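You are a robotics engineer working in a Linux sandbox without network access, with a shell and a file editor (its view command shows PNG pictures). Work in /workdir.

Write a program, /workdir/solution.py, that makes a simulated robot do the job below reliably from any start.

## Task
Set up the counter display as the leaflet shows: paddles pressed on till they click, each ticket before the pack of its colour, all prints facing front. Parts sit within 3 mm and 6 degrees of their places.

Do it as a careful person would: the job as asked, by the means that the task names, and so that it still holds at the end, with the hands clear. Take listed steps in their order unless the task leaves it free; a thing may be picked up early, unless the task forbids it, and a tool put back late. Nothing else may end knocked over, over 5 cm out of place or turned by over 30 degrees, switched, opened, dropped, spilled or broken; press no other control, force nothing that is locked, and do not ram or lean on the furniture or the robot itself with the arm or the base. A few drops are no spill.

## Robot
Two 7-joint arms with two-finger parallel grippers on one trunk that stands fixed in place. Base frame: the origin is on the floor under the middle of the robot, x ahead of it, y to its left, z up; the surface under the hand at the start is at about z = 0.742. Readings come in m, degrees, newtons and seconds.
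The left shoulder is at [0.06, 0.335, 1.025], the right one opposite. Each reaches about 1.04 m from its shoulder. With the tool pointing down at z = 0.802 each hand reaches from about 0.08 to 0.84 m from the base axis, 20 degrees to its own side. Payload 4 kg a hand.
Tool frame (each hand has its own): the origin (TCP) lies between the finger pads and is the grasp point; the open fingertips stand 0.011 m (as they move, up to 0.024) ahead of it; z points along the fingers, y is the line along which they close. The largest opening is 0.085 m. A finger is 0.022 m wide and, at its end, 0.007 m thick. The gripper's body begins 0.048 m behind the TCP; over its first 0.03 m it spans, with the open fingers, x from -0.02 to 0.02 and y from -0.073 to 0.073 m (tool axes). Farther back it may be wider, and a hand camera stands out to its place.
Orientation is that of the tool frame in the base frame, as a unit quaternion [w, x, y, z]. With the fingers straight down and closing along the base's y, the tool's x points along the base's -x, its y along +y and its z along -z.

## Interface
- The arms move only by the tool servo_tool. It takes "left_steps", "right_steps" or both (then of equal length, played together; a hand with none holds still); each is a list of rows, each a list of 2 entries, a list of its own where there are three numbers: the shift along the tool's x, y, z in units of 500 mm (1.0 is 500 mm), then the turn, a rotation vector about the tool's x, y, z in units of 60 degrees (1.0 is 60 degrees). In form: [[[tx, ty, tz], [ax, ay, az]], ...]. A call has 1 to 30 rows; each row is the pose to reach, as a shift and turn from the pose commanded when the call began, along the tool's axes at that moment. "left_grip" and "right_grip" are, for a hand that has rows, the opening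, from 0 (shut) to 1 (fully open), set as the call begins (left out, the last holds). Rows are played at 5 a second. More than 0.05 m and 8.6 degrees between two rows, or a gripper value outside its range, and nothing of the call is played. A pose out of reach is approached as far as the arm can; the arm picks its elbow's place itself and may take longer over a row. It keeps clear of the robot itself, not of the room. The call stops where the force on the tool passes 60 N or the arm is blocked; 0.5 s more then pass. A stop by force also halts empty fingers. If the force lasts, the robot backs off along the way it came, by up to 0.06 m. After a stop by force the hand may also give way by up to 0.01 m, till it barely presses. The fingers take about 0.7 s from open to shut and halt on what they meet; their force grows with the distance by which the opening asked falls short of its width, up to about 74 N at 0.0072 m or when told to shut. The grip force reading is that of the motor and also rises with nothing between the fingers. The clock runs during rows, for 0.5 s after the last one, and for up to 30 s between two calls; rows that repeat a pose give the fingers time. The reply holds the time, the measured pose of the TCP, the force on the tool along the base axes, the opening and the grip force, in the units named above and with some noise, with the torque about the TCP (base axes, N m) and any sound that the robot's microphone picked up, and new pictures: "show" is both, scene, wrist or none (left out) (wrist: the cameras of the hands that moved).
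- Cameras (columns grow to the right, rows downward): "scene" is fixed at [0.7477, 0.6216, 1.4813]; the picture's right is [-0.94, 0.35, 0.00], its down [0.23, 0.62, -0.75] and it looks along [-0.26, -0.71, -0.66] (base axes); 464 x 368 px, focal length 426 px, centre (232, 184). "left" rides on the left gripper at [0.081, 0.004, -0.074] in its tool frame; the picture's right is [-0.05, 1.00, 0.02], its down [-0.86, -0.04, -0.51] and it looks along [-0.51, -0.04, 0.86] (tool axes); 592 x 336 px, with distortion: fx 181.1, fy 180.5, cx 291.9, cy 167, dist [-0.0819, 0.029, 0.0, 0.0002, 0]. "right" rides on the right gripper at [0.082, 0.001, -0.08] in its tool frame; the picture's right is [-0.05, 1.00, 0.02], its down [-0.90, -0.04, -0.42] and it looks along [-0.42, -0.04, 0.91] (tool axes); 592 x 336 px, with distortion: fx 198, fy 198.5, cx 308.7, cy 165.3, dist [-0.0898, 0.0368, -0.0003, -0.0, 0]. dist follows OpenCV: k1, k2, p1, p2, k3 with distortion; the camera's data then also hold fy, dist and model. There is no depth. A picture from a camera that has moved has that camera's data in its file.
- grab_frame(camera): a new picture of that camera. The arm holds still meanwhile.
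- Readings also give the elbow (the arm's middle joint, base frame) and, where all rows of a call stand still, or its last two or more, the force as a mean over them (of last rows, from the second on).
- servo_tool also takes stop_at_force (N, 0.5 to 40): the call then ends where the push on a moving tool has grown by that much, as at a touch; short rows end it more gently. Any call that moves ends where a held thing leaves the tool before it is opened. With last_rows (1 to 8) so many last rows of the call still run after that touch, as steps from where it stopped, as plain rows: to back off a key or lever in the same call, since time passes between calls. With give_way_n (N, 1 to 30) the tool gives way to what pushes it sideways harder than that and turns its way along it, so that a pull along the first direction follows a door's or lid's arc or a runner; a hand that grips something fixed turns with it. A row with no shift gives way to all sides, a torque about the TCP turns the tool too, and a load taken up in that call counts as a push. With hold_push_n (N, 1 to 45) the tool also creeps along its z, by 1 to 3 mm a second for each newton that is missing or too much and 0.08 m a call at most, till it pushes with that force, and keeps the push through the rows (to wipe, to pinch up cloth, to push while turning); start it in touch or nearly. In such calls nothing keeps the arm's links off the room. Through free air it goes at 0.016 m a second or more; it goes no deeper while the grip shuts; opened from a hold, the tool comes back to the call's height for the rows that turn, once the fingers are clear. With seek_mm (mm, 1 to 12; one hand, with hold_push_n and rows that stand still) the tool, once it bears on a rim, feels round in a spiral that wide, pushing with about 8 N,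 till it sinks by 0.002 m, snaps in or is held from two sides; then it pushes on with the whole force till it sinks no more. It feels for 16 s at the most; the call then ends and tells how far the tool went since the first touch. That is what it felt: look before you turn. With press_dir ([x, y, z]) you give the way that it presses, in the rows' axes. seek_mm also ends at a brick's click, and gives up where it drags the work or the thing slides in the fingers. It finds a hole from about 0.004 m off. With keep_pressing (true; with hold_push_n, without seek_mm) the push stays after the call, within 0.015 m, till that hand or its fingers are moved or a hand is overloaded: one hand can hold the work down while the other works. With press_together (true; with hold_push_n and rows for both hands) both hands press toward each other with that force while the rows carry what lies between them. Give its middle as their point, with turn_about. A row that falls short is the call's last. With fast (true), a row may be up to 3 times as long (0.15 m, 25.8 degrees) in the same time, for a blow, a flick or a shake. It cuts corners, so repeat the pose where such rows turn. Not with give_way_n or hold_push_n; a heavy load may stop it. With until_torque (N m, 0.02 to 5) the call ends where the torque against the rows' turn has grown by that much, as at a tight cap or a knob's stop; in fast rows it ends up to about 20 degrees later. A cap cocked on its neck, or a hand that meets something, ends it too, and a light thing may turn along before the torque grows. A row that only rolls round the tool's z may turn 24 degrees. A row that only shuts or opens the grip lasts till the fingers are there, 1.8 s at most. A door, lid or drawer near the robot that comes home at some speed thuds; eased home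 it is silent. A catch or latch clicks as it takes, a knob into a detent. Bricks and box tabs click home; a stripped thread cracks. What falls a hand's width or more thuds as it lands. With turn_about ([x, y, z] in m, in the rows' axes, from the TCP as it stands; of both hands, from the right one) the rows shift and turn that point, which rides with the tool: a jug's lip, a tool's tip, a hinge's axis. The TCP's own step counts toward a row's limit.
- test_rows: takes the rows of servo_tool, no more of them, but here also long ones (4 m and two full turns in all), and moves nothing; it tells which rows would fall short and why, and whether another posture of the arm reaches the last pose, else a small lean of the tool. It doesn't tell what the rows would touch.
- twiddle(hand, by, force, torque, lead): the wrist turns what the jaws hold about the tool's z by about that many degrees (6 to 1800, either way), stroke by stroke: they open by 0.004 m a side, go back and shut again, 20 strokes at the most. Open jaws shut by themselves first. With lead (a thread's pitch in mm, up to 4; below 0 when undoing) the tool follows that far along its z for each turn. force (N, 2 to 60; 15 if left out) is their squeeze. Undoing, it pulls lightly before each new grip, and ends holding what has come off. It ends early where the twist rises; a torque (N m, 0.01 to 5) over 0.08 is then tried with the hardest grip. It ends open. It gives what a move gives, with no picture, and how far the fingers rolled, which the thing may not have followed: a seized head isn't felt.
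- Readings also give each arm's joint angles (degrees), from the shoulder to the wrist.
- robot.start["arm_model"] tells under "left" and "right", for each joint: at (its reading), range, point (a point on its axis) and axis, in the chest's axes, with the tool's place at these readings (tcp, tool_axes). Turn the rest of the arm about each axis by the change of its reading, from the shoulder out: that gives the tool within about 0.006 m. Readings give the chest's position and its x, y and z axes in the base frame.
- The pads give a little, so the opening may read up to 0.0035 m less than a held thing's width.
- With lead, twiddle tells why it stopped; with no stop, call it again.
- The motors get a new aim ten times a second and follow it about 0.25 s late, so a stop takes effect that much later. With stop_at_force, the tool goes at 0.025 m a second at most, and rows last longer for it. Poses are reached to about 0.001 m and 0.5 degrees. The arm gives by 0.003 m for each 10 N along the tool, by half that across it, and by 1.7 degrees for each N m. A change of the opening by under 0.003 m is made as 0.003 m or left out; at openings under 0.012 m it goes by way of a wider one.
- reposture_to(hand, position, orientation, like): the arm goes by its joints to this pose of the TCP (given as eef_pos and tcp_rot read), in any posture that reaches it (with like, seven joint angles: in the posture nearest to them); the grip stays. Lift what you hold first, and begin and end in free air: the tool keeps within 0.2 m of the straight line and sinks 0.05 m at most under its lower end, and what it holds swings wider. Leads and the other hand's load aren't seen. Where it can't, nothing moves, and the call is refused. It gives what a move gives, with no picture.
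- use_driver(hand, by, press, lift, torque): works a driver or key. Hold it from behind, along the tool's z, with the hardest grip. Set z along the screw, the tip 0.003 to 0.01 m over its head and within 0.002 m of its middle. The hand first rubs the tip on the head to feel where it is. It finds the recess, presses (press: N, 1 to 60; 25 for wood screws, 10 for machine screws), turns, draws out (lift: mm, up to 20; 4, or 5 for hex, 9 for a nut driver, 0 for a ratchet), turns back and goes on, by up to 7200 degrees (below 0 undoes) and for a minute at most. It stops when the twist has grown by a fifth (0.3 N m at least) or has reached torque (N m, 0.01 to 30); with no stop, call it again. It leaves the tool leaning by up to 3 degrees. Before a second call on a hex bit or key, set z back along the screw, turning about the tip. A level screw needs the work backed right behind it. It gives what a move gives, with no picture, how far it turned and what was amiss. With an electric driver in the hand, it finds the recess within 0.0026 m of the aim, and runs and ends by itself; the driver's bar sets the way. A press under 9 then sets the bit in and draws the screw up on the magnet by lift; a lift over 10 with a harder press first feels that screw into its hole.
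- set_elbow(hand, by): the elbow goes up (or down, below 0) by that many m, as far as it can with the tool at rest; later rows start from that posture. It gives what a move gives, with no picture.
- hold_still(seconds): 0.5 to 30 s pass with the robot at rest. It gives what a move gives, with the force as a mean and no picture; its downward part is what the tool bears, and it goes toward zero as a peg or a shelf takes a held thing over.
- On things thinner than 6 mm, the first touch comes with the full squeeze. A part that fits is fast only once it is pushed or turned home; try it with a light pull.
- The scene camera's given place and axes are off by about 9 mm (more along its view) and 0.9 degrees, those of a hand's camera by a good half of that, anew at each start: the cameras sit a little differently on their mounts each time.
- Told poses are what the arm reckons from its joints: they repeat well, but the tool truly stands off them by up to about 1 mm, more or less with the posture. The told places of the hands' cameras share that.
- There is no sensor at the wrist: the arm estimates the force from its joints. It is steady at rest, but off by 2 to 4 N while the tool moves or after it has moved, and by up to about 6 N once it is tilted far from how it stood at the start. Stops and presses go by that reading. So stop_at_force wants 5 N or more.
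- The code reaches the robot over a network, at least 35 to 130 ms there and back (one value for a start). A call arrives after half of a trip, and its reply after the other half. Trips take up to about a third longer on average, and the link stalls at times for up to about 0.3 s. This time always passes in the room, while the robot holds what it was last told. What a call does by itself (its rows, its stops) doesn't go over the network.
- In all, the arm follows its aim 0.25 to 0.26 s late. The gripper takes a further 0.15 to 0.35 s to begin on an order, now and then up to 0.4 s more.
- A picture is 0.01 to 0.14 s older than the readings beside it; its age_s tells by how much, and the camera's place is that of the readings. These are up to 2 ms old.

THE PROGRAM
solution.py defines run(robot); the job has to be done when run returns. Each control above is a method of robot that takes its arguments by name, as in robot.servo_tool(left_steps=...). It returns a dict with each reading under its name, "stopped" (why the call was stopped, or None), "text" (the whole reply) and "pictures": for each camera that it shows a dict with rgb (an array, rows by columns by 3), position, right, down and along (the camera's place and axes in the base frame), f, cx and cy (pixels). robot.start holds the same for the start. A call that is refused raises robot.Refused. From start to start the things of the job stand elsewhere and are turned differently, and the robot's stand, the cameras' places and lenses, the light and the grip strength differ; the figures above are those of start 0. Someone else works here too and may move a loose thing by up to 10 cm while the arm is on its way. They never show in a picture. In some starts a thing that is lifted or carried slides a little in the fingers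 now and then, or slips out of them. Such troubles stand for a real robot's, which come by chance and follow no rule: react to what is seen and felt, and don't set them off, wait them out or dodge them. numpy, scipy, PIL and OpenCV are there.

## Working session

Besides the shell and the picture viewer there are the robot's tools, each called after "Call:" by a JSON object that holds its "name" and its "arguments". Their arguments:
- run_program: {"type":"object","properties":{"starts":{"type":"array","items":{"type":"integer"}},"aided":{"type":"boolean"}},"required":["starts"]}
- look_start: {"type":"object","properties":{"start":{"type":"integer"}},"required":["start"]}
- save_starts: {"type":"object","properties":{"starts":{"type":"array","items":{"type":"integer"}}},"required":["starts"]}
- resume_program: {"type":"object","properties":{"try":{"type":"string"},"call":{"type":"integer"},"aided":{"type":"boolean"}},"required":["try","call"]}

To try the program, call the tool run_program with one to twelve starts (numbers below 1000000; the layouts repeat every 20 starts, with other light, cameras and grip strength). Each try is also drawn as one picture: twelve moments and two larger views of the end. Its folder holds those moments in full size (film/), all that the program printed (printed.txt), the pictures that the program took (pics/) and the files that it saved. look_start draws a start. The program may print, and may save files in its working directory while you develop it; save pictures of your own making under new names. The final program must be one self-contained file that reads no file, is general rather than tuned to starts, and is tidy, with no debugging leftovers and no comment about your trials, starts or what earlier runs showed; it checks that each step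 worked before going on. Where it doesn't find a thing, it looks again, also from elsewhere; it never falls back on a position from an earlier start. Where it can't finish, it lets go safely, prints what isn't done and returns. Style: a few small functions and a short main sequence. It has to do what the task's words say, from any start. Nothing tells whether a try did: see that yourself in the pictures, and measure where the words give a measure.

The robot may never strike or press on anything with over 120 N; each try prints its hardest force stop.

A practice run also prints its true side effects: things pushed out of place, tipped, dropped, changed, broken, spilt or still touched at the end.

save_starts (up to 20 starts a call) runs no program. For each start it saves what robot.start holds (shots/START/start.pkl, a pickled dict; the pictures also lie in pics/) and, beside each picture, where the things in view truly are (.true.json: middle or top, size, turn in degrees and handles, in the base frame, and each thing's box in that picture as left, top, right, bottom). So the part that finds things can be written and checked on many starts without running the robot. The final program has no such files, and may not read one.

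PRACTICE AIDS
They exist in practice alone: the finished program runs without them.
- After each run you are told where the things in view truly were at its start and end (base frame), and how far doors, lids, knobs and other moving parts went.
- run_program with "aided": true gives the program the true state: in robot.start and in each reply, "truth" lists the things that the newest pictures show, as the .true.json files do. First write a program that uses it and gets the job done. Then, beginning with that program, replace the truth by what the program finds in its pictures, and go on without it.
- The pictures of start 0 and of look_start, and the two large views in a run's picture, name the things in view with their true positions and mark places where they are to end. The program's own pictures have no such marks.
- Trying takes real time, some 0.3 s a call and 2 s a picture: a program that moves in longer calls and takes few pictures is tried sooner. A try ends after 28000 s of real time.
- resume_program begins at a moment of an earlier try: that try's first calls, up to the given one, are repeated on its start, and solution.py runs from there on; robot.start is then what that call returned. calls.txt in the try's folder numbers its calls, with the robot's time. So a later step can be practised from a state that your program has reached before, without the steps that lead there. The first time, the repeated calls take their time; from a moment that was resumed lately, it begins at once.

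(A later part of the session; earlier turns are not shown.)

View /workdir/pics/m.png

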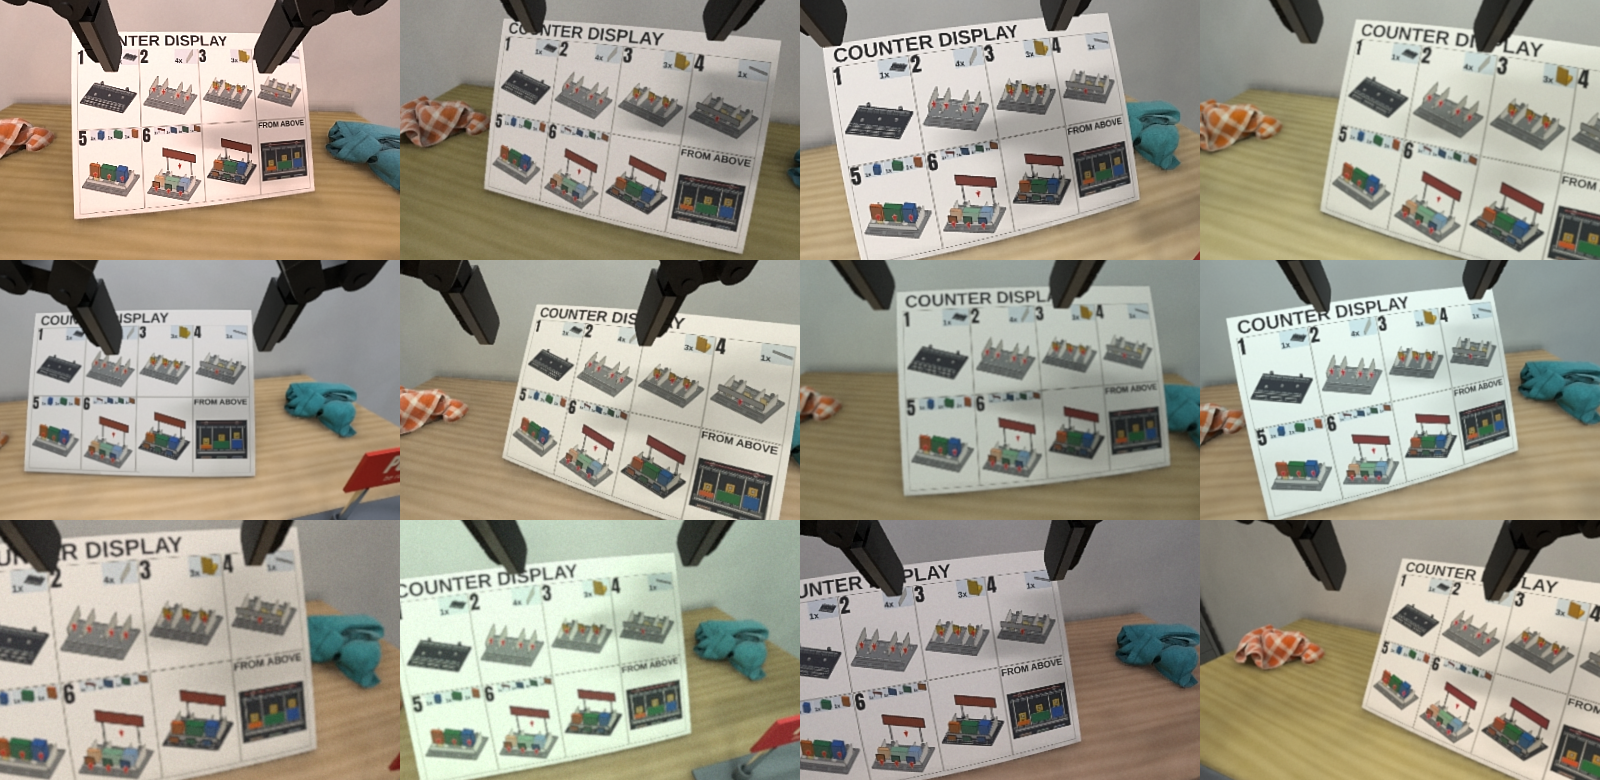

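```bash
cd /workdir && ls . src runs && wc -l src/* && cat src/a_geometry.py src/b_models.py
```

```text
.:
cal0.pkl
cal1.pkl
dev.py
mbase.py
mbase2.py
mont.py
mp.py
mp2.py
o.py
pics
runs
sh.py
shots
solution.py
src
start0
t1.py
t2.py
tr.py

runs:
002_start1
004_start0
005_start0
006_start0
007_start5
007_start6
008_start1
008_start10
008_start11
008_start13
008_start14
008_start16
008_start17
008_start18
008_start2
008_start4
008_start7
008_start9

src:
a_geometry.py
b_models.py
c_vision.py
d_search.py
e_arm.py
f_setup.py
x1.py
x2.py
x3.py
xlib.py
  129 src/a_geometry.py
   63 src/b_models.py
  109 src/c_vision.py
  113 src/d_search.py
  113 src/e_arm.py
   71 src/f_setup.py
   24 src/x1.py
   50 src/x2.py
   23 src/x3.py
   33 src/xlib.py
  728 total
"""Sets up the counter display: dividers, paddles, fence, packs, tickets and header sign."""
import itertools
from dataclasses import dataclass
from functools import lru_cache

import cv2
import numpy as np
from numpy.linalg import inv, norm
from scipy.optimize import least_squares
from scipy.spatial import ConvexHull
from scipy.spatial.transform import Rotation

MM = 0.001
DEG = np.pi / 180


# ---------------------------------------------------------------- poses (4 x 4 matrices)

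def pose(position=(0, 0, 0), rotation=None):
    matrix = np.eye(4)
    matrix[:3, 3] = position
    if rotation is not None:
        matrix[:3, :3] = rotation
    return matrix


def shift(x=0.0, y=0.0, z=0.0):
    return pose((x, y, z))


def turn(axis, degrees):
    return twist(np.eye(6)[3 + "xyz".index(axis)] * degrees * DEG)


def twist(six):
    """The pose given by a shift and a rotation vector."""
    return pose(six[:3], cv2.Rodrigues(np.array(six[3:6], float))[0])


def rotvec(matrix):
    return Rotation.from_matrix(matrix[:3, :3]).as_rotvec()


def apply(matrix, points):
    return np.asarray(points) @ matrix[:3, :3].T + matrix[:3, 3]


def heading(matrix):
    return np.arctan2(matrix[1, 0], matrix[0, 0]) / DEG


def apart(a, b):
    """Distance (m) and angle (degrees) between two poses."""
    return norm(a[:3, 3] - b[:3, 3]), norm(rotvec(inv(a) @ b)) / DEG


def unit(vectors):
    return vectors / (norm(vectors, axis=-1, keepdims=True) + 1e-12)


DOWN = turn("y", 180)


# ---------------------------------------------------------------- shapes

def box(xs, ys, zs):
    return np.array(list(itertools.product(xs, ys, zs)), float)


def span(middle, size):
    return middle - size / 2, middle + size / 2


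def rod(x, y, radius, zs):
    angles = np.arange(16) * np.pi / 8
    return np.array([(x + radius * np.cos(a), y + radius * np.sin(a), z) for a in angles for z in zs])


def walls(outer_x, outer_y, inner_x, inner_y, zs):
    """Four boxes round a rectangular hole."""
    return ([box(outer_x, ys, zs) for ys in zip(outer_y, inner_y)]
            + [box(xs, inner_y, zs) for xs in zip(outer_x, inner_x)])


class Shape:
    """A union of convex solids, with sample points along the edges that can show."""

    def __init__(self, solids, scale, step=2.5 * MM):
        self.solids = [np.asarray(solid, float) * scale for solid in solids]
        self.corners = np.vstack(self.solids)
        self.low, self.high = self.corners.min(0), self.corners.max(0)
        self.middle, self.size = (self.low + self.high) / 2, self.high - self.low
        hulls = [ConvexHull(solid) for solid in self.solids]
        self.planes = [np.unique(hull.equations.round(7), axis=0) for hull in hulls]
        samples = np.array([sample for hull in hulls for sample in self.edge_samples(hull, step)])
        point, _, one, two = samples.transpose(1, 0, 2)
        past_one = self.distance(point + 0.2 * MM * (one - 0.5 * two)) < 0
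        past_two = self.distance(point + 0.2 * MM * (two - 0.5 * one)) < 0
        past_both = self.distance(point + 0.2 * MM * (one + two)) < 0
        shows = np.where(past_both, past_one != past_two, past_one == past_two)
        self.points, self.tangents, self.one, self.two = samples[shows].transpose(1, 0, 2)

    @staticmethod
    def edge_samples(hull, step):
        for face, neighbours in enumerate(hull.neighbors):
            for corner, other in enumerate(neighbours):
                one, two = hull.equations[[face, other], :3]
                if other > face and one @ two < 0.9999:
                    a, b = hull.points[np.delete(hull.simplices[face], corner)]
                    count = max(1, round(norm(b - a) / step))
                    for k in range(count):
                        yield a + (b - a) * (k + 0.5) / count, (b - a) / count, one, two

    def distance(self, points):
        """A lower bound of each point's distance from the shape; below zero inside."""
        return np.min([(points @ p[:, :3].T + p[:, 3]).max(-1) for p in self.planes], axis=0)

    def hides(self, eye, points):
        """Which of the points the shape hides from the eye."""
        rays = eye - points
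        hidden = np.zeros(len(points), bool)
        near = np.flatnonzero(norm(np.cross(unit(rays), self.middle - points), axis=1) < norm(self.size) / 2)
        for planes in self.planes if len(near) else ():
            start = planes[:, :3] @ points[near].T + planes[:, 3:] + 0.03 * MM
            rate = planes[:, :3] @ rays[near].T + 1e-12
            crossing = -start / rate
            hidden[near] |= (np.where(rate < 0, crossing, 0).max(0, initial=0)
                             < np.where(rate > 0, crossing, 1).min(0, initial=1))
        return hidden


# ---------------------------------------------------------------- the kit and the hand, in mm
# Each part stands on z = 0 and is gripped along y; its front is -y. The kit's scale is measured.

PACKS = {"orange": (54, 20, 82), "green": (86, 40, 78), "blue": (54, 48, 85)}
SLOT_PITCH, FIRST_SLOT = 32, -112
DIVIDER_Y, FENCE_Y, TICKET_Y, SIGN_Y, PACK_FRONT_Y = 4.7, -65.8, -91.8, 87.1, -47.0
DECK_HEIGHT, BOARD_HEIGHT = 11.5, 8
POSTS = (-80, 80)

DIVIDER = [[(x, y, z) for y in (-2, 2) for x, z in
            ((-64, 0), (64, 0), (64, 56), (30.5, 56), (-57, 40.2), (-61.5, 37), (-64, 32))]]
PADDLE = [box((-15, 15), (-2, 2), (0, 50))] + walls((-15, 15), (2, 30), span(0, 12.6), span(16, 12.6), (0, 12))
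FENCE = [box((-120, 120), (-2, 2), (0, 36))]
TICKET = [box((-23, 23), (-1.6, 1.6), (0, 44))]
SIGN = [box((-110, 110), (-2, 2), (100, 162))] + [rod(x, 0, 3.5, (0, 100)) for x in POSTS]


def pack_solids(colour):
    width, depth, height = PACKS[colour]
    return [box(span(0, width), span(0, depth), (0, height))]


def lanes(order):
    """For packs in this order: the dividers' x, and each lane's colour, middle x and stud y."""
    widths = [SLOT_PITCH * np.ceil(PACKS[colour][0] / SLOT_PITCH) for colour in order]
    borders = FIRST_SLOT + np.cumsum([0] + widths)
    return borders, [(colour, border + width / 2, PACKS[colour][1] - 27.75)
                     for colour, border, width in zip(order, borders, widths)]


def base_solids(order=()):
    slots = [span(FIRST_SLOT + SLOT_PITCH * k, 7.2) for k in range(8)]
    teeth = np.r_[-124.6, np.ravel(slots), 124.6].reshape(-1, 2)
    solids = [box((-134.5, 134.5), (-99.7, 99.7), (-9, 0))]
    solids += [box(xs, ys, (0, 15.4)) for xs in teeth for ys in ((-58.6, -48.8), (58.2, 68))]
    solids += walls(span(0, 251.5), (-72.3, -58.6), span(0, 242.4), span(FENCE_Y, 6.5), (0, 14.6))
    solids += [rod(x, SIGN_Y, 8.85, (0, 28.1)) for x in POSTS]
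    for _, x, stud_y in lanes(order)[1]:
        solids += walls(span(x, 55.6), span(TICKET_Y, 11.9), span(x, 49), span(TICKET_Y, 5.8), (0, 13.4))
        solids.append(box(span(x, 11.2), span(stud_y, 11.2), (0, 8.8)))
    return solids


def fingertip(gap):
    """How far the fingertips stand ahead of the TCP at this opening."""
    return np.sqrt(0.0575 ** 2 - (gap / 2 - 0.0057) ** 2) - 0.033


@lru_cache(None)
def hand_shape(gap):
    """Fingers, palm, camera and wrist in the tool's frame."""
    y, z = gap / 2 / MM, fingertip(gap) / MM
    finger = [box((-11, 11), (y, y + 7.5), (z - 38, z)),
              np.r_[box((-8, 8), (y + 6, y + 9), [z - 14]), box((-8, 8), (y + 2, y + 14), (z - 38, z - 20))],
              np.r_[box((-19.5, 19.5), (y + 1, y + 14), [z - 39]), box((-19.5, 19.5), (6, 20), [-78])],
              np.r_[box((-14, 14), (y + 14, y + 31), [z - 45]), box((-14, 14), (45, 70), [-72 - y / 3])]]
    body = [box((-32, 32), (-40, 40), (-140, -63)), box((-65, 70), (-50, 50), (-310, -125))]
    return Shape(finger + [solid * (1, -1, 1) for solid in finger] + body, MM, 8 * MM)


CAMERA_HOUSING = Shape([box((55, 112), (-30, 30), (-115, -60)), box((40, 112), (-48, 48), (-210, -115))], MM, 8 * MM)
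```

```bash
cd /workdir && cat src/c_vision.py src/d_search.py
```

```text
# ---------------------------------------------------------------- pictures and model fitting

class View:
    """One picture of a hand camera, with what is needed to project into it."""

    def __init__(self, arm, picture):
        self.arm, self.lens = arm, picture
        self.rgb = cv2.GaussianBlur(np.asarray(picture["rgb"], np.float32), (0, 0), 0.5)
        axes = np.column_stack([picture[key] for key in ("right", "down", "along")])
        self.told = pose(picture["position"], Rotation.from_matrix(axes).as_matrix())
        self.tool, self.hand = arm.tool, hand_shape(round(arm.gap, 3))

    @property
    def camera(self):
        return self.told @ self.arm.mount_error

    def pixels(self, points):
        """Pixels of points given in the camera's frame."""
        depth = np.maximum(points[..., 2], 0.01)
        x, y = points[..., 0] / depth, points[..., 1] / depth
        k1, k2, p1, p2, k3 = self.lens.get("dist", np.zeros(5))
        r2 = np.minimum(x * x + y * y, 2.2)
        gain = 1 + r2 * (k1 + r2 * (k2 + r2 * k3))
        u = x * gain + 2 * p1 * x * y + p2 * (r2 + 2 * x * x)
        v = y * gain + 2 * p2 * x * y + p1 * (r2 + 2 * y * y)
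        lens = self.lens
        return np.stack([lens["f"] * u + lens["cx"], lens.get("fy", lens["f"]) * v + lens["cy"]], -1)

    def frames(self, points, margin=4):
        """Which of the points (camera frame) fall within the picture."""
        pixels = self.pixels(points)
        inside = (pixels > margin) & (pixels < np.array(self.rgb.shape[1::-1]) - 1 - margin)
        return inside.all(-1) & (norm(points[..., :2], axis=-1) < 1.45 * points[..., 2])

    def sees(self, points, blockers=()):
        """Which of the points (camera frame) neither the hand nor the blockers (shape, pose) hide."""
        seen = self.frames(points)
        for shape, place in [(self.hand, self.tool), *blockers]:
            into = inv(place) @ self.camera
            seen[seen] = ~shape.hides(into[:3, 3], apply(into, points[seen]))
        return seen

    def edges(self, shape, relative, blockers):
        """Indices of the shape's edge samples that show, at this pose in the camera's frame."""
        eye = inv(relative)[:3, 3]
        rays = eye - shape.points
        one, two = (rays * shape.one).sum(1) > 0, (rays * shape.two).sum(1) > 0
        sharp = (shape.one * shape.two).sum(1) < 0.8
        index = np.flatnonzero((one != two) | (one & sharp))
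        index = index[self.sees(apply(relative, shape.points[index]), blockers)]
        return index[~shape.hides(eye, shape.points[index])]

    def match(self, shape, relative, index, reach):
        """Seek a picture edge within reach pixels across each sample: pixel, normal, offset, strength, length."""
        points = apply(relative, shape.points[index])
        pixels = self.pixels(points)
        along = self.pixels(points + shape.tangents[index] @ relative[:3, :3].T) - pixels
        length, along = norm(along, axis=1), unit(along)
        normal = along[:, ::-1] * (1, -1)
        steps = np.arange(-reach - 1, reach + 1.1, 0.5)
        line = pixels[:, None] + steps[:, None] * normal[:, None]
        profile = sum(sample(self.rgb, line + side * along[:, None]) for side in (-1.2, 0, 1.2)) / 3
        slope = norm(profile[:, 2:] - profile[:, :-2], axis=2)
        before, peak, after = slope[:, :-2], slope[:, 1:-1], slope[:, 2:]
        offsets = steps[2:-2] + 0.25 * (after - before) / np.maximum(2 * peak - before - after, 1e-6)
        peak = peak * ((peak >= before) & (peak > after) & (peak > 3.5))
        best = np.arange(len(index)), np.argmax(np.sqrt(peak) * np.exp(-(steps[2:-2] / reach) ** 2), 1)
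        return pixels, normal, np.where(peak[best] > 0, offsets[best], reach), peak[best], length


def sample(image, pixels):
    """The image's values at a 2-D array of pixels."""
    if not pixels.size:
        return np.zeros(pixels.shape[:-1] + image.shape[2:])
    return cv2.remap(image, pixels.astype(np.float32), None, cv2.INTER_CUBIC, borderMode=cv2.BORDER_REPLICATE)


def fit(sights, relatives, spread, reaches):
    """Adjust parameters until the model's edges lie on those of the pictures.

    sights lists (view, shape, blockers); relatives(x) gives each shape's pose in its camera's frame;
    spread is how far each parameter is expected to be from zero.
    Returns the parameters and the share of the visible edges that the pictures bear out.
    """
    spread = np.asarray(spread, float)
    x = np.zeros(len(spread))
    for reach in reaches:
        now = np.array(relatives(x))
        rates = np.array([np.array(relatives(x + step)) - now for step in np.diag(spread) * 1e-3]) * 1e3
        rows = []
        for k, (view, shape, blockers) in enumerate(sights):
            index = view.edges(shape, now[k], blockers)
            pixels, normal, *found = view.match(shape, now[k], index, reach)
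            points = apply(now[k], shape.points[index])
            pull = ((view.pixels(points + 1e-5 * np.eye(3)[:, None]) - pixels) * normal).sum(2).T * 1e5
            lever = pull[:, :, None] * np.c_[shape.points[index], np.ones(len(index))][:, None]
            rows.append((lever.reshape(-1, 12) @ rates[:, k, :3].reshape(-1, 12).T, *found))
        jacobian, offset, strength, length = map(np.concatenate, zip(*rows))
        trust = np.minimum(length / 3, 1) * np.minimum(strength / 25, 1)
        step = np.zeros(len(x))
        for width in np.geomspace(reach / 2, max(0.3, reach / 8), 5):
            weight = trust / (width ** 2 + (offset - jacobian @ step) ** 2)
            step = np.linalg.solve((jacobian.T * weight) @ jacobian + 4 * np.eye(len(x)),
                                   jacobian.T @ (weight * offset) - 4 * x / spread)
        x = x + step * spread
    agrees = (strength > 0) & (abs(offset - jacobian @ step) < 0.7)
    return x, length @ agrees / (length.sum() + 20)


# ---------------------------------------------------------------- searching the counter

HUES = {"red": (352, 14), "orange": (21, 11), "yellow": (50, 12), "green": (138, 28), "blue": (216, 18)}


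def colour_map(view, colour):
    """How much each pixel looks like the colour, from 0 to 1."""
    rgb = view.rgb / view.arm.grey
    if colour not in HUES:
        return np.clip(0.6 * np.log(rgb.min(2) + 0.05) + 0.45, 0, 1)
    hue, saturation, value = cv2.split(cv2.cvtColor(rgb, cv2.COLOR_RGB2HSV))
    middle, width = HUES[colour]
    pale = 0.45 if colour in ("orange", "yellow") else 0.25
    return (np.clip(3 - 2 * abs((hue - middle + 180) % 360 - 180) / width, 0, 1)
            * np.clip((saturation - pale) / 0.15, 0, 1) * np.clip(value / 0.15 - 1, 0, 1))


class Layers:
    """Level slices through a region, each holding what the views agree on there: colour and edge direction."""

    def __init__(self, views, colour, low, high, cell):
        self.cell, self.slices = cell, {}
        self.grid = np.stack(np.meshgrid(*(np.arange(a, b, cell) for a, b in zip(low[:2], high[:2]))), -1)
        self.images = [(view, np.dstack([view.rgb, colour_map(view, colour)])) for view in views]

    def at(self, height):
        level = round(height / (2 * MM))
        if level not in self.slices:
            self.slices[level] = self.slice(level * 2 * MM)
        return self.slices[level]

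    def slice(self, height):
        size = self.grid.shape[1::-1]
        coarse = cv2.resize(self.grid, (size[0] // 4, size[1] // 4))
        points = np.dstack([coarse, np.full(coarse.shape[:2], height)])
        total, count = np.zeros((*self.grid.shape[:2], 3), np.float32), np.float32(0.7)
        for view, image in self.images:
            local = apply(inv(view.camera), points)
            seen = view.sees(local.reshape(-1, 3)).reshape(coarse.shape[:2]) & (norm(local, axis=2) < 0.6)
            if seen.any():
                flat = sample(image, cv2.resize(view.pixels(local), size))
                dx, dy = (cv2.Sobel(flat[..., :3], -1, *way) / 8 for way in ((1, 0), (0, 1)))
                xx, yy, xy = (np.einsum("ijk,ijk->ij", a, b) for a, b in ((dx, dx), (dy, dy), (dx, dy)))
                weight = cv2.resize(seen.astype(np.float32), size)[..., None] ** 2
                total += weight * np.dstack([flat[..., 3], (xx - yy) / (xx + yy + 100), 2 * xy / (xx + yy + 100)])
                count = count + weight
        return cv2.GaussianBlur(total / count, (0, 0), 0.5).transpose(2, 0, 1).copy()


def top_outline(shape, rest):
    """Points round the upward faces of a shape resting so, and their level outward directions."""
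    one, two = shape.one @ rest[:3, :3].T, shape.two @ rest[:3, :3].T
    points = apply(rest, shape.points)
    open_above = ~shape.hides(apply(inv(rest), (0, 0, 9)), shape.points + 0.3 * MM * (shape.one + shape.two))
    index = np.flatnonzero(((one[:, 2] > 0.7) != (two[:, 2] > 0.7)) & open_above)
    index = np.random.default_rng(0).permutation(index)[:40 + len(index) // 8]
    return points[index], unit(np.where(one[:, 2:] > 0.7, two, one)[index, :2])


def scan(layers, shape, rest, floor, yaws, colour_weight):
    """Slide and turn the resting shape over the region; the likeliest (score, pose) of each turn."""
    outline, outward = top_outline(shape, rest)
    border = int(norm(outline[:, :2], axis=1).max() / layers.cell) + 4
    rows, columns = np.array(layers.grid.shape[:2]) - 2 * border
    found = []
    for yaw in yaws:
        spin = turn("z", yaw)
        score = np.zeros((rows, columns), np.float32)
        for point, (nx, ny) in zip(apply(spin, outline), outward @ spin[:2, :2].T):
            layer = layers.at(floor + point[2])
            terms = ((0, -2, colour_weight), (0, 3, -colour_weight), (1, 0, nx * nx - ny * ny), (2, 0, 2 * nx * ny))
            for channel, out, weight in terms:
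                column = border + round((point[0] + nx * out * MM) / layers.cell)
                row = border + round((point[1] + ny * out * MM) / layers.cell)
                cv2.scaleAdd(layer[channel, row:row + rows, column:column + columns], float(weight), score, score)
        for _ in range(4):
            _, best, _, (column, row) = cv2.minMaxLoc(score)
            cv2.circle(score, (column, row), round(0.012 / layers.cell), -99, -1)
            found.append((best / len(outline), shift(*layers.grid[row + border, column + border], floor) @ spin @ rest))
    return found


def distinct(scored, count, distance=0.012, angle=25):
    """The best-scored poses that differ from each other."""
    kept = []
    for _, place in sorted(scored, key=lambda entry: -entry[0]):
        if not any(norm(place[:3, 3] - other[:3, 3]) < distance and apart(place, other)[1] < angle for other in kept):
            kept.append(place)
            if len(kept) == count:
                break
    return kept


def refine(views, shape, place, spread, reaches, blockers=()):
    """The pose near the given one that fits the views best, and its support. spread: mm and degrees, own axes."""
    def moved(x):
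        return place @ shift(*shape.middle) @ twist(x) @ shift(*-shape.middle)

    into = np.array([inv(view.camera) for view in views])
    x, support = fit([(view, shape, blockers) for view in views], lambda x: into @ moved(x),
                     np.multiply(spread, [MM] * 3 + [DEG] * 3), reaches)
    return moved(x), support


def spot_base(view, shape, middle, radius, yaws):
    """The base's pose as this one view shows it, and its support."""
    layers = Layers([view], "white", middle - radius - 0.19, middle + radius + 0.19, 2.5 * MM)
    scored = [entry for rise in (-0.024, -0.012, 0, 0.012, 0.024)
              for entry in scan(layers, shape, np.eye(4), middle[2] + rise, yaws, 0)]
    fits = [refine([view], shape, place, (5, 5, 10, 1, 1, 3), (5, 4, 3, 2, 2)) for place in distinct(scored, 6, 0.008, 5)]
    return max(fits, key=lambda entry: entry[1])
```

```bash
cd /workdir && cat src/e_arm.py src/f_setup.py src/x3.py src/xlib.py; cat dev.py tr.py
```

```text
# ---------------------------------------------------------------- the arms

UPPER_ARM, FOREARM, WRIST_TO_TCP, FULL_OPENING = 0.4208, 0.3144, 0.3095, 0.085


class Trouble(Exception):
    """A step did not work out."""


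class Arm:
    def __init__(self, robot, side):
        self.robot, self.side = robot, side
        self.outward = 1 if side == "left" else -1
        self.read(robot.start)
        model = robot.start["arm_model"][side]
        self.shoulder = np.add(robot.start["chest position"], model["point"][1])
        self.limits = np.array(model["range"])
        frame, self.signs = np.eye(4), []
        for name, axis, angle in zip("zyzyzyz", model["axis"], model["at"]):
            self.signs.append(np.sign(frame[:3, "xyz".index(name)] @ axis))
            frame = frame @ turn(name, self.signs[-1] * angle)
        self.flange = frame[:3, :3].T @ np.array(model["tool_axes"]).T
        self.mount_error, self.grey = np.eye(4), np.full(3, 110, np.float32)
        self.mount = inv(self.tool) @ View(self, robot.start["pictures"][side]).told

    def read(self, reply):
        rotation = Rotation.from_quat(np.roll(reply[f"{self.side}_tcp_rot"], -1)).as_matrix()
        self.tool = pose(reply[f"{self.side}_eef_pos"], rotation)
        self.gap = float(np.clip(reply[f"{self.side}_finger_gap"], 0, FULL_OPENING))
        self.force = np.array(reply[f"{self.side}_contact_force"])
        self.joints = np.array(reply[f"{self.side}_joint angles"])
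        return reply

    def posture(self, tool):
        """The least awkward joint angles for a tool pose: (awkwardness, angles, points along the arm)."""
        wrist = apply(tool, (0, 0, -WRIST_TO_TCP))
        reach, way = norm(wrist - self.shoulder), unit(wrist - self.shoulder)
        if not 0.26 < reach < UPPER_ARM + FOREARM - 0.004:
            return np.inf, None, None
        along = (UPPER_ARM ** 2 - FOREARM ** 2 + reach ** 2) / (2 * reach)
        up = unit((0, 0, 1) - way * way[2])
        swivel = np.arange(-30, 71, 10)
        bend = np.outer(np.cos(swivel * DEG), up) + np.outer(np.sin(swivel * DEG), self.outward * np.cross(up, way))
        elbow = self.shoulder + along * way + np.sqrt(UPPER_ARM ** 2 - along ** 2) * bend
        upper, fore = unit(elbow - self.shoulder), unit(wrist - elbow)
        hinge = unit(np.cross(upper, fore))
        upper_frame, fore_frame = (np.stack([np.cross(hinge, link), hinge, link], -1) for link in (upper, fore))
        angles = np.c_[zyz(upper_frame), np.arccos((upper * fore).sum(1)) / DEG,
                       zyz(fore_frame.transpose(0, 2, 1) @ tool[:3, :3] @ self.flange.T)] * self.signs
        room = np.minimum(angles - self.limits[:, 0], self.limits[:, 1] - angles)
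        room = np.c_[room, abs(angles[:, [1, 5]])]
        cost = (np.maximum(0, 1 - room / 35) ** 2).sum(1) * 4 + ((swivel - 5) / 70) ** 2
        cost[room.min(1) < 8] = np.inf
        best = np.argmin(cost)
        joints = (self.shoulder, elbow[best], wrist, tool[:3, 3])
        return cost[best], angles[best], np.vstack([np.linspace(a, b, 8) for a, b in zip(joints, joints[1:])])

    def servo(self, rows, opening=None, **options):
        options[f"{self.side}_steps"] = rows
        if opening is not None:
            options[f"{self.side}_grip"] = float(np.clip(opening / FULL_OPENING, 0, 1))
        return self.read(self.robot.servo_tool(**options))

    def move(self, target, speed=0.15, **options):
        """Go straight to the target in one call."""
        relative = inv(self.tool) @ target
        distance, angle = apart(self.tool, target)
        count = int(min(28, max(distance * 5 / speed, angle / 7))) + 1
        shares = [k / count for k in range(1, count + 1)] + [1]
        return self.servo([[(relative[:3, 3] * share / 0.5).tolist(), (rotvec(relative) * share / (60 * DEG)).tolist()]
                           for share in shares], **options)

    def glide(self, target, speed=0.15, **options):
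        """Go straight to the target through free air, and make sure of having arrived."""
        self.move(target, speed, **options)
        distance, angle = apart(self.tool, target)
        if distance > 0.006 or angle > 3:
            raise Trouble(f"the {self.side} hand was held up")

    def grip(self, opening, rows=1):
        return self.servo([[[0, 0, 0], [0, 0, 0]]] * rows, opening)

    def travel(self, target, height):
        """Go to the target, crossing over with the TCP at this height at least."""
        above = shift(z=max(0, height - target[2, 3])) @ target
        angles = self.posture(above)[1]
        if angles is None:
            raise Trouble(f"out of the {self.side} hand's reach")
        if self.tool[2, 3] < height - 0.005:
            self.glide(shift(z=height - self.tool[2, 3]) @ self.tool)
        quaternion = np.roll(Rotation.from_matrix(above[:3, :3]).as_quat(), 1)
        self.read(self.robot.reposture_to(hand=self.side, position=above[:3, 3].tolist(),
                                          orientation=quaternion.tolist(), like=angles.tolist()))
        self.glide(target)

    def look(self):
        return View(self, self.robot.grab_frame(camera=self.side)["pictures"][self.side])

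    def gaze(self, point, yaw, distance, pitch=0):
        """A tool pose whose camera looks at the point along this heading, leaning if the reach asks for it."""
        point, rotation = np.asarray(point), turn("z", yaw) @ turn("y", -pitch) @ DOWN
        tool = shift(*point - apply(rotation @ self.mount, (0, -0.15 * distance, distance))) @ rotation
        axis = unit(np.cross(point - self.shoulder, (0, 0, 1)))
        leaning = {lean: twist(np.r_[point, axis * lean * DEG]) @ shift(*-point) @ tool for lean in range(0, 41, 5)}
        return leaning[min(leaning, key=lambda lean: self.posture(leaning[lean])[0] + lean / 15)]


def zyz(frames):
    """Euler angles (degrees) of a stack of rotations."""
    return np.c_[np.arctan2(frames[:, 1, 2], frames[:, 0, 2]), np.arccos(np.clip(frames[:, 2, 2], -1, 1)),
                 np.arctan2(frames[:, 2, 1], -frames[:, 2, 0])] / DEG


# ---------------------------------------------------------------- getting to know the place

USUAL_SCALE = 0.96 * MM
OVER_ALL = 0.21


def rest(arm, height):
    """Take the arm out of the way, to its own side."""
    target = shift(0.33, 0.52 * arm.outward, height + 0.08) @ turn("z", -90 * arm.outward) @ DOWN
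    if apart(arm.tool, target)[0] > 0.02:
        arm.travel(target, height)


def find_base(robot, arms, shape):
    """The base's rough pose, from the first pictures or else from further ones."""
    counter = np.array([0.55, 0, 0.75])

    def views():
        for arm in arms:
            yield View(arm, robot.start["pictures"][arm.side])
        for x, arm in itertools.product((0.55, 0.4, 0.7), arms):
            arm.travel(arm.gaze((x, 0.2 * arm.outward, counter[2]), 0, 0.38), counter[2] + OVER_ALL)
            yield arm.look()

    for view in views():
        place, support = spot_base(view, shape, counter, 0.35, range(-190, 11, 4))
        if support > 0.66:
            return shift(*place[:3, 3]) @ turn("z", heading(place))
    raise Trouble("the display base was not found")


def calibration_views(arm, shape, base):
    """Pictures of the base from several sides, each with the pose at which it shows the base."""
    middle, seen = base[:3, 3], []
    ahead = np.arctan2(*(middle - arm.shoulder)[1::-1]) / DEG
    for yaw, distance, pitch in ((15, 0.25, 28), (60, 0.21, -12), (130, 0.21, 0), (195, 0.21, 0), (275, 0.22, 8)):
        arm.travel(arm.gaze(middle, ahead + arm.outward * yaw, distance, pitch), middle[2] + OVER_ALL)
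        view = arm.look()
        place, support = spot_base(view, shape, middle, 0.06, heading(base) + np.arange(-3, 4, 3))
        if support > 0.55:
            seen.append((view, place))
    if len(seen) < 3:
        raise Trouble(f"the {arm.side} camera does not show the base clearly")
    return seen


def calibrate(arms, shape, base, seen):
    """Solve for how the cameras truly sit; returns the base's pose and the kit's scale."""
    views = [view for view, _ in seen]
    shown = np.array([inv(view.camera) @ place for view, place in seen])
    spread = np.r_[[0.03] * 3, 1e-4, 1e-4, 0.05, [0.004, 0.004, 0.01, 0.01, 0.01, 0.01] * 2, 0.04]

    def relatives(x):
        mounts = [twist(x[6:]), twist(x[12:])]
        sized = base @ twist(x) @ np.diag([1 + x[18]] * 3 + [1])
        return np.array([inv(view.told @ mounts[arms.index(view.arm)]) @ sized for view in views])

    def misfit(x):
        error = (relatives(x * spread) / (1 + x[18] * spread[18]) - shown)[:, :3] * (100, 100, 100, 1000)
        return np.r_[error.ravel(), x]

    rough = least_squares(misfit, np.zeros(19), loss="soft_l1").x * spread
    fine, support = fit([(view, shape, ()) for view in views], lambda x: relatives(rough + x), spread, (3, 2, 2, 1.5))
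    if support < 0.55:
        raise Trouble("the pictures of the base do not agree")
    x = rough + fine
    log('calibrated', support, x * 1000)  # DEV
    arms[0].mount_error, arms[1].mount_error = twist(x[6:]), twist(x[12:])
    return base @ twist(x), USUAL_SCALE * (1 + x[18])
import pickle,time
np.set_printoptions(precision=1,suppress=True,linewidth=200)
def log(*a): open('log.txt','a').write(' '.join(map(str,a))+'\n')
def run(robot):
    arms=[Arm(robot,s) for s in('left','right')];ALL=[]
    ol=Arm.look;ot=Arm.travel
    def look(s):
        v=ol(s);ALL.append(v);return v
    def travel(s,T,h):
        ot(s,T,h);log(s.side,T[:3,3]*1000,s.joints,s.joints-s.posture(T)[1],(s.tool-T)[:3,3]*1000)
    Arm.look=look;Arm.travel=travel
    shape=Shape(base_solids(),USUAL_SCALE)
    base=find_base(robot,arms,shape);h=base[2,3]+OVER_ALL;seen=[]
    for arm,other in(arms,arms[::-1]):
        rest(other,h)
        seen+=calibration_views(arm,shape,base)
    base,scale=calibrate(arms,shape,base,seen);h=base[2,3]+OVER_ALL
    arm.travel(arm.gaze(base[:3,3]+(.32,-.03,.1),0,.33,35),h);arm.look()
    for arm in arms[::-1]:
        for yaw in(0,70,140,210,280):
            arm.travel(arm.gaze(base[:3,3]+(0,.31*arm.outward,.02),yaw*arm.outward,.31,15),h);arm.look()
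    pickle.dump(dict(base=base,scale=scale,me={a.side:a.mount_error for a in arms},views=[(v.arm.side,v.lens,v.tool) for v in ALL]),open('data.pkl','wb'))
    print(len(seen),base[:3,3]*1000,heading(base),scale)
import numpy as np, cv2, pickle
from scipy.spatial.transform import Rotation as Rot
def unit(v): v=np.asarray(v,float); return v/np.linalg.norm(v)
def rz(d): return Rot.from_euler('z',d,degrees=True).as_matrix()
def ry(d): return Rot.from_euler('y',d,degrees=True).as_matrix()
def rx(d): return Rot.from_euler('x',d,degrees=True).as_matrix()
DOWN=np.diag([-1.,1,-1])
class Arm:
    def __init__(s,robot,side):
        s.r=robot;s.side=side;s.take(robot.start);s.log=[]
        p=robot.start['pictures'][side]
        s.cp=s.R.T@(p['position']-s.p); s.cR=s.R.T@np.c_[p['right'],p['down'],p['along']]
    def take(s,r):
        s.last=r;s.p=np.array(r[s.side+'_eef_pos']);s.R=Rot.from_quat(r[s.side+'_tcp_rot'],scalar_first=True).as_matrix();return r
    def rows(s,p,R,step=.045,ang=8):
        d=s.R.T@(np.asarray(p)-s.p);w=Rot.from_matrix(s.R.T@R).as_rotvec(degrees=True)
        n=int(max(1,np.ceil(np.linalg.norm(d)/step),np.ceil(np.linalg.norm(w)/ang)))
        return [[list(d*k/n/.5),list(w*k/n/60)] for k in range(1,n+1)]
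    def go(s,p,R=None,grip=None,step=.045,hold=0,**k):
        rows=s.rows(p,s.R if R is None else R,step)[:30]
        rows=(rows+[rows[-1]]*hold)[:30]
        k[s.side+'_steps']=rows
        if grip is not None:k[s.side+'_grip']=grip
        r=s.take(s.r.servo_tool(**k))
        print(s.side,'t',r['clock'],'go',np.round(p,4),'err',np.round((s.p-p)*1000,1),'F',r[s.side+'_contact_force'],'gap',r[s.side+'_finger_gap'],r[s.side+'_joint angles'],r['stopped'])
        return r
    def snap(s,name):
        r={**s.last,**s.r.grab_frame(camera=s.side)};pickle.dump(r,open(name+'.pkl','wb'));return r
    def view(s,target,dist,yaw,pitch,name):
        R=rz(yaw)@ry(-pitch)@DOWN
        a=R@s.cR@unit([0,-.15,1])
        p=np.asarray(target)-a*dist-R@s.cp
        s.go(p,R,hold=1);return s.snap(name)
import glob,pickle,types,sys,time
exec(''.join(open(f).read() for f in sorted(glob.glob('/workdir/src/[a-w]_*.py'))))
np.set_printoptions(precision=2,suppress=True,linewidth=170)
class FA:
    def __init__(s,side): s.side=side;s.mount_error=np.eye(4)
def loadv(run,names,arms):
    out=[]
    for n in names:
        r=pickle.load(open(f'/workdir/runs/{run}/{n}.pkl','rb'));side,p=list(r['pictures'].items())[0]
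        a=arms.setdefault(side,FA(side))
        a.tool=pose(r[side+'_eef_pos'],Rotation.from_quat(r[side+'_tcp_rot'],scalar_first=True).as_matrix());a.gap=r[side+'_finger_gap']
        v=View(a,p);v.name=n;v.reply=r;out.append(v)
    return out
def overlay(view,items,z=3,crop=True,size=None,pad=12):
    """items: (shape, relative)"""
    px=[view.pixels(apply(rel,sh.points[view.edges(sh,rel,[])])) for sh,rel in items]
    al=np.vstack(px) if px else np.zeros((0,2));im=(255*(np.asarray(view.lens['rgb'])[...,::-1]/255)**.75).astype('u1')
    lo=np.array([0,0]);hi=np.array(im.shape[1::-1])
    if crop and len(al): lo=np.maximum(al.min(0)-pad,0).astype(int);hi=np.minimum(al.max(0)+pad,hi).astype(int)
    if size: z=min(size[0]/(hi-lo)[0],size[1]/(hi-lo)[1])
    W,H=size or ((hi-lo)*z).astype(int)
    im=cv2.warpAffine(im,np.array([[z,0,-lo[0]*z],[0,z,-lo[1]*z]],float),(int(W),int(H)),flags=cv2.INTER_CUBIC)
    for k,p in enumerate(px):
        for q in (p-lo)*z: cv2.circle(im,tuple((q*16).astype(int).tolist()),14,[(0,0,255),(0,255,0),(255,0,255),(255,255,0)][k%4],-1,cv2.LINE_AA,4)
    return np.ascontiguousarray(im[::-1,::-1])
def show(ims,cols=2,name='m'):
    H=max(i.shape[0] for i in ims);W=max(i.shape[1] for i in ims)
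    ims=[cv2.copyMakeBorder(i if i.ndim==3 else cv2.merge([i]*3),0,H-i.shape[0],0,W-i.shape[1],0) for i in ims]
    while len(ims)%cols: ims.append(ims[0]*0)
    cv2.imwrite(f'/workdir/pics/{name}.png',np.vstack([np.hstack(ims[k:k+cols]) for k in range(0,len(ims),cols)]))
def fitdims(make,D,sights,places,spread,reaches,fixed=(),sd=3.,scale=MM):
    """sights: list of views; places(x)-> relative poses; D dims dict (mm)"""
    spread=np.asarray(spread,float);x=np.zeros(len(spread));keys=[k for k in D if k not in fixed];D=dict(D)
    for reach in reaches:
        sol=make(types.SimpleNamespace(**D));sh=Shape(sol,scale,1.5*MM)
        own=np.argmin([np.abs((sh.points@p[:,:3].T+p[:,3]).max(-1))+sum(np.min(np.abs(sh.points@p[:,:3].T+p[:,3])+norm(n[:,None]-p[:,:3],axis=2),1) for n in(sh.one,sh.two)) for p in sh.planes],0)
        B=[]
        for i,s in enumerate(sh.solids):
            pts=sh.points[own==i];tg=unit(sh.tangents[own==i]);d=s[None]-pts[:,None];t=(d*tg[:,None]).sum(2);off=norm(d-t[...,None]*tg[:,None],axis=2)
            ab=np.argsort(off,1)[:,:2];r=np.arange(len(pts));ta,tb=t[r,ab[:,0]],t[r,ab[:,1]];W=np.zeros((len(pts),len(s)));W[r,ab[:,0]]=tb/(tb-ta+1e-12);W[r,ab[:,1]]=-ta/(tb-ta+1e-12);B.append(W)
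        dP=np.zeros((len(keys),len(sh.points),3))
        for j,k in enumerate(keys):
            s2=make(types.SimpleNamespace(**{**D,k:D[k]+.01}))
            for i in range(len(sol)): dP[j,own==i]=B[i]@((np.asarray(s2[i])-np.asarray(sol[i]))*100*scale)
        now=np.array(places(x));rates=np.array([np.array(places(x+s))-now for s in np.diag(spread)*1e-3])*1e3;rows=[]
        for k,v in enumerate(sights):
            idx=v.edges(sh,now[k],getattr(v,'block',[]));px,n,*f=v.match(sh,now[k],idx,reach);P=apply(now[k],sh.points[idx])
            pull=((v.pixels(P+1e-5*np.eye(3)[:,None])-px)*n).sum(2).T*1e5
            lever=pull[:,:,None]*np.c_[sh.points[idx],np.ones(len(idx))][:,None]
            rows.append((np.c_[lever.reshape(-1,12)@rates[:,k,:3].reshape(-1,12).T,np.einsum('ni,jni->nj',pull@now[k][:3,:3],dP[:,idx])*sd],*f))
        J,o,st,ln=map(np.concatenate,zip(*rows));tr=np.minimum(ln/3,1)*np.minimum(st/25,1);step=np.zeros(J.shape[1])
        for w in np.geomspace(reach/2,max(.3,reach/8),5):
            W=tr/(w*w+(o-J@step)**2);H=(J.T*W)@J+4*np.eye(len(step));step=np.linalg.solve(H,J.T@(W*o)-4*np.r_[x/spread,np.zeros(len(keys))])
        x=x+step[:len(x)]*spread
        for j,k in enumerate(keys): D[k]+=step[len(x)+j]*sd
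        res=abs(o-J@step)
    print('median',np.median(res[st>15]).round(3),'support',np.mean((res<.7)&(st>0)).round(2))
    print({k:round(float(v),2) for k,v in D.items()})
    return x,D,Shape(make(types.SimpleNamespace(**D)),scale)
from tr import truth
def log(*a): pass
def loadd(f):
    d=pickle.load(open(f,'rb'));arms={s:FA(s) for s in('left','right')};V=[]
    for s in arms: arms[s].mount_error=d['me'][s];arms[s].grey=np.full(3,110,'f4')
    for side,lens,tool,*g in d['views']:
        a=arms[side];a.tool=tool;a.gap=g[0] if g else .085;V.append(View(a,lens))
    return types.SimpleNamespace(base=d['base'],scale=d['scale'],V=V,arms=arms,n=int(f.split('start')[1].split('/')[0]),raw=d)
def datas(pat='00[78]'): return sorted(glob.glob(f'/workdir/runs/{pat}_start*/data.pkl'),key=lambda f:int(f.split('start')[1].split('/')[0]))
import json,glob,pickle,os
def truth(i):
    T={}
    for f in glob.glob(f'shots/{i}/pics/*.true.json'):
        d=json.load(open(f))
        for t in d['things']:
            t.pop('box',None)
            T[(t['name'],tuple(t.get('centre',t.get('top',[]))))]=t
    return [T[k] for k in sorted(T)]
def start(i): return pickle.load(open(f'shots/{i}/start.pkl','rb'))
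def allstarts(): return sorted(int(x) for x in os.listdir('shots'))
```

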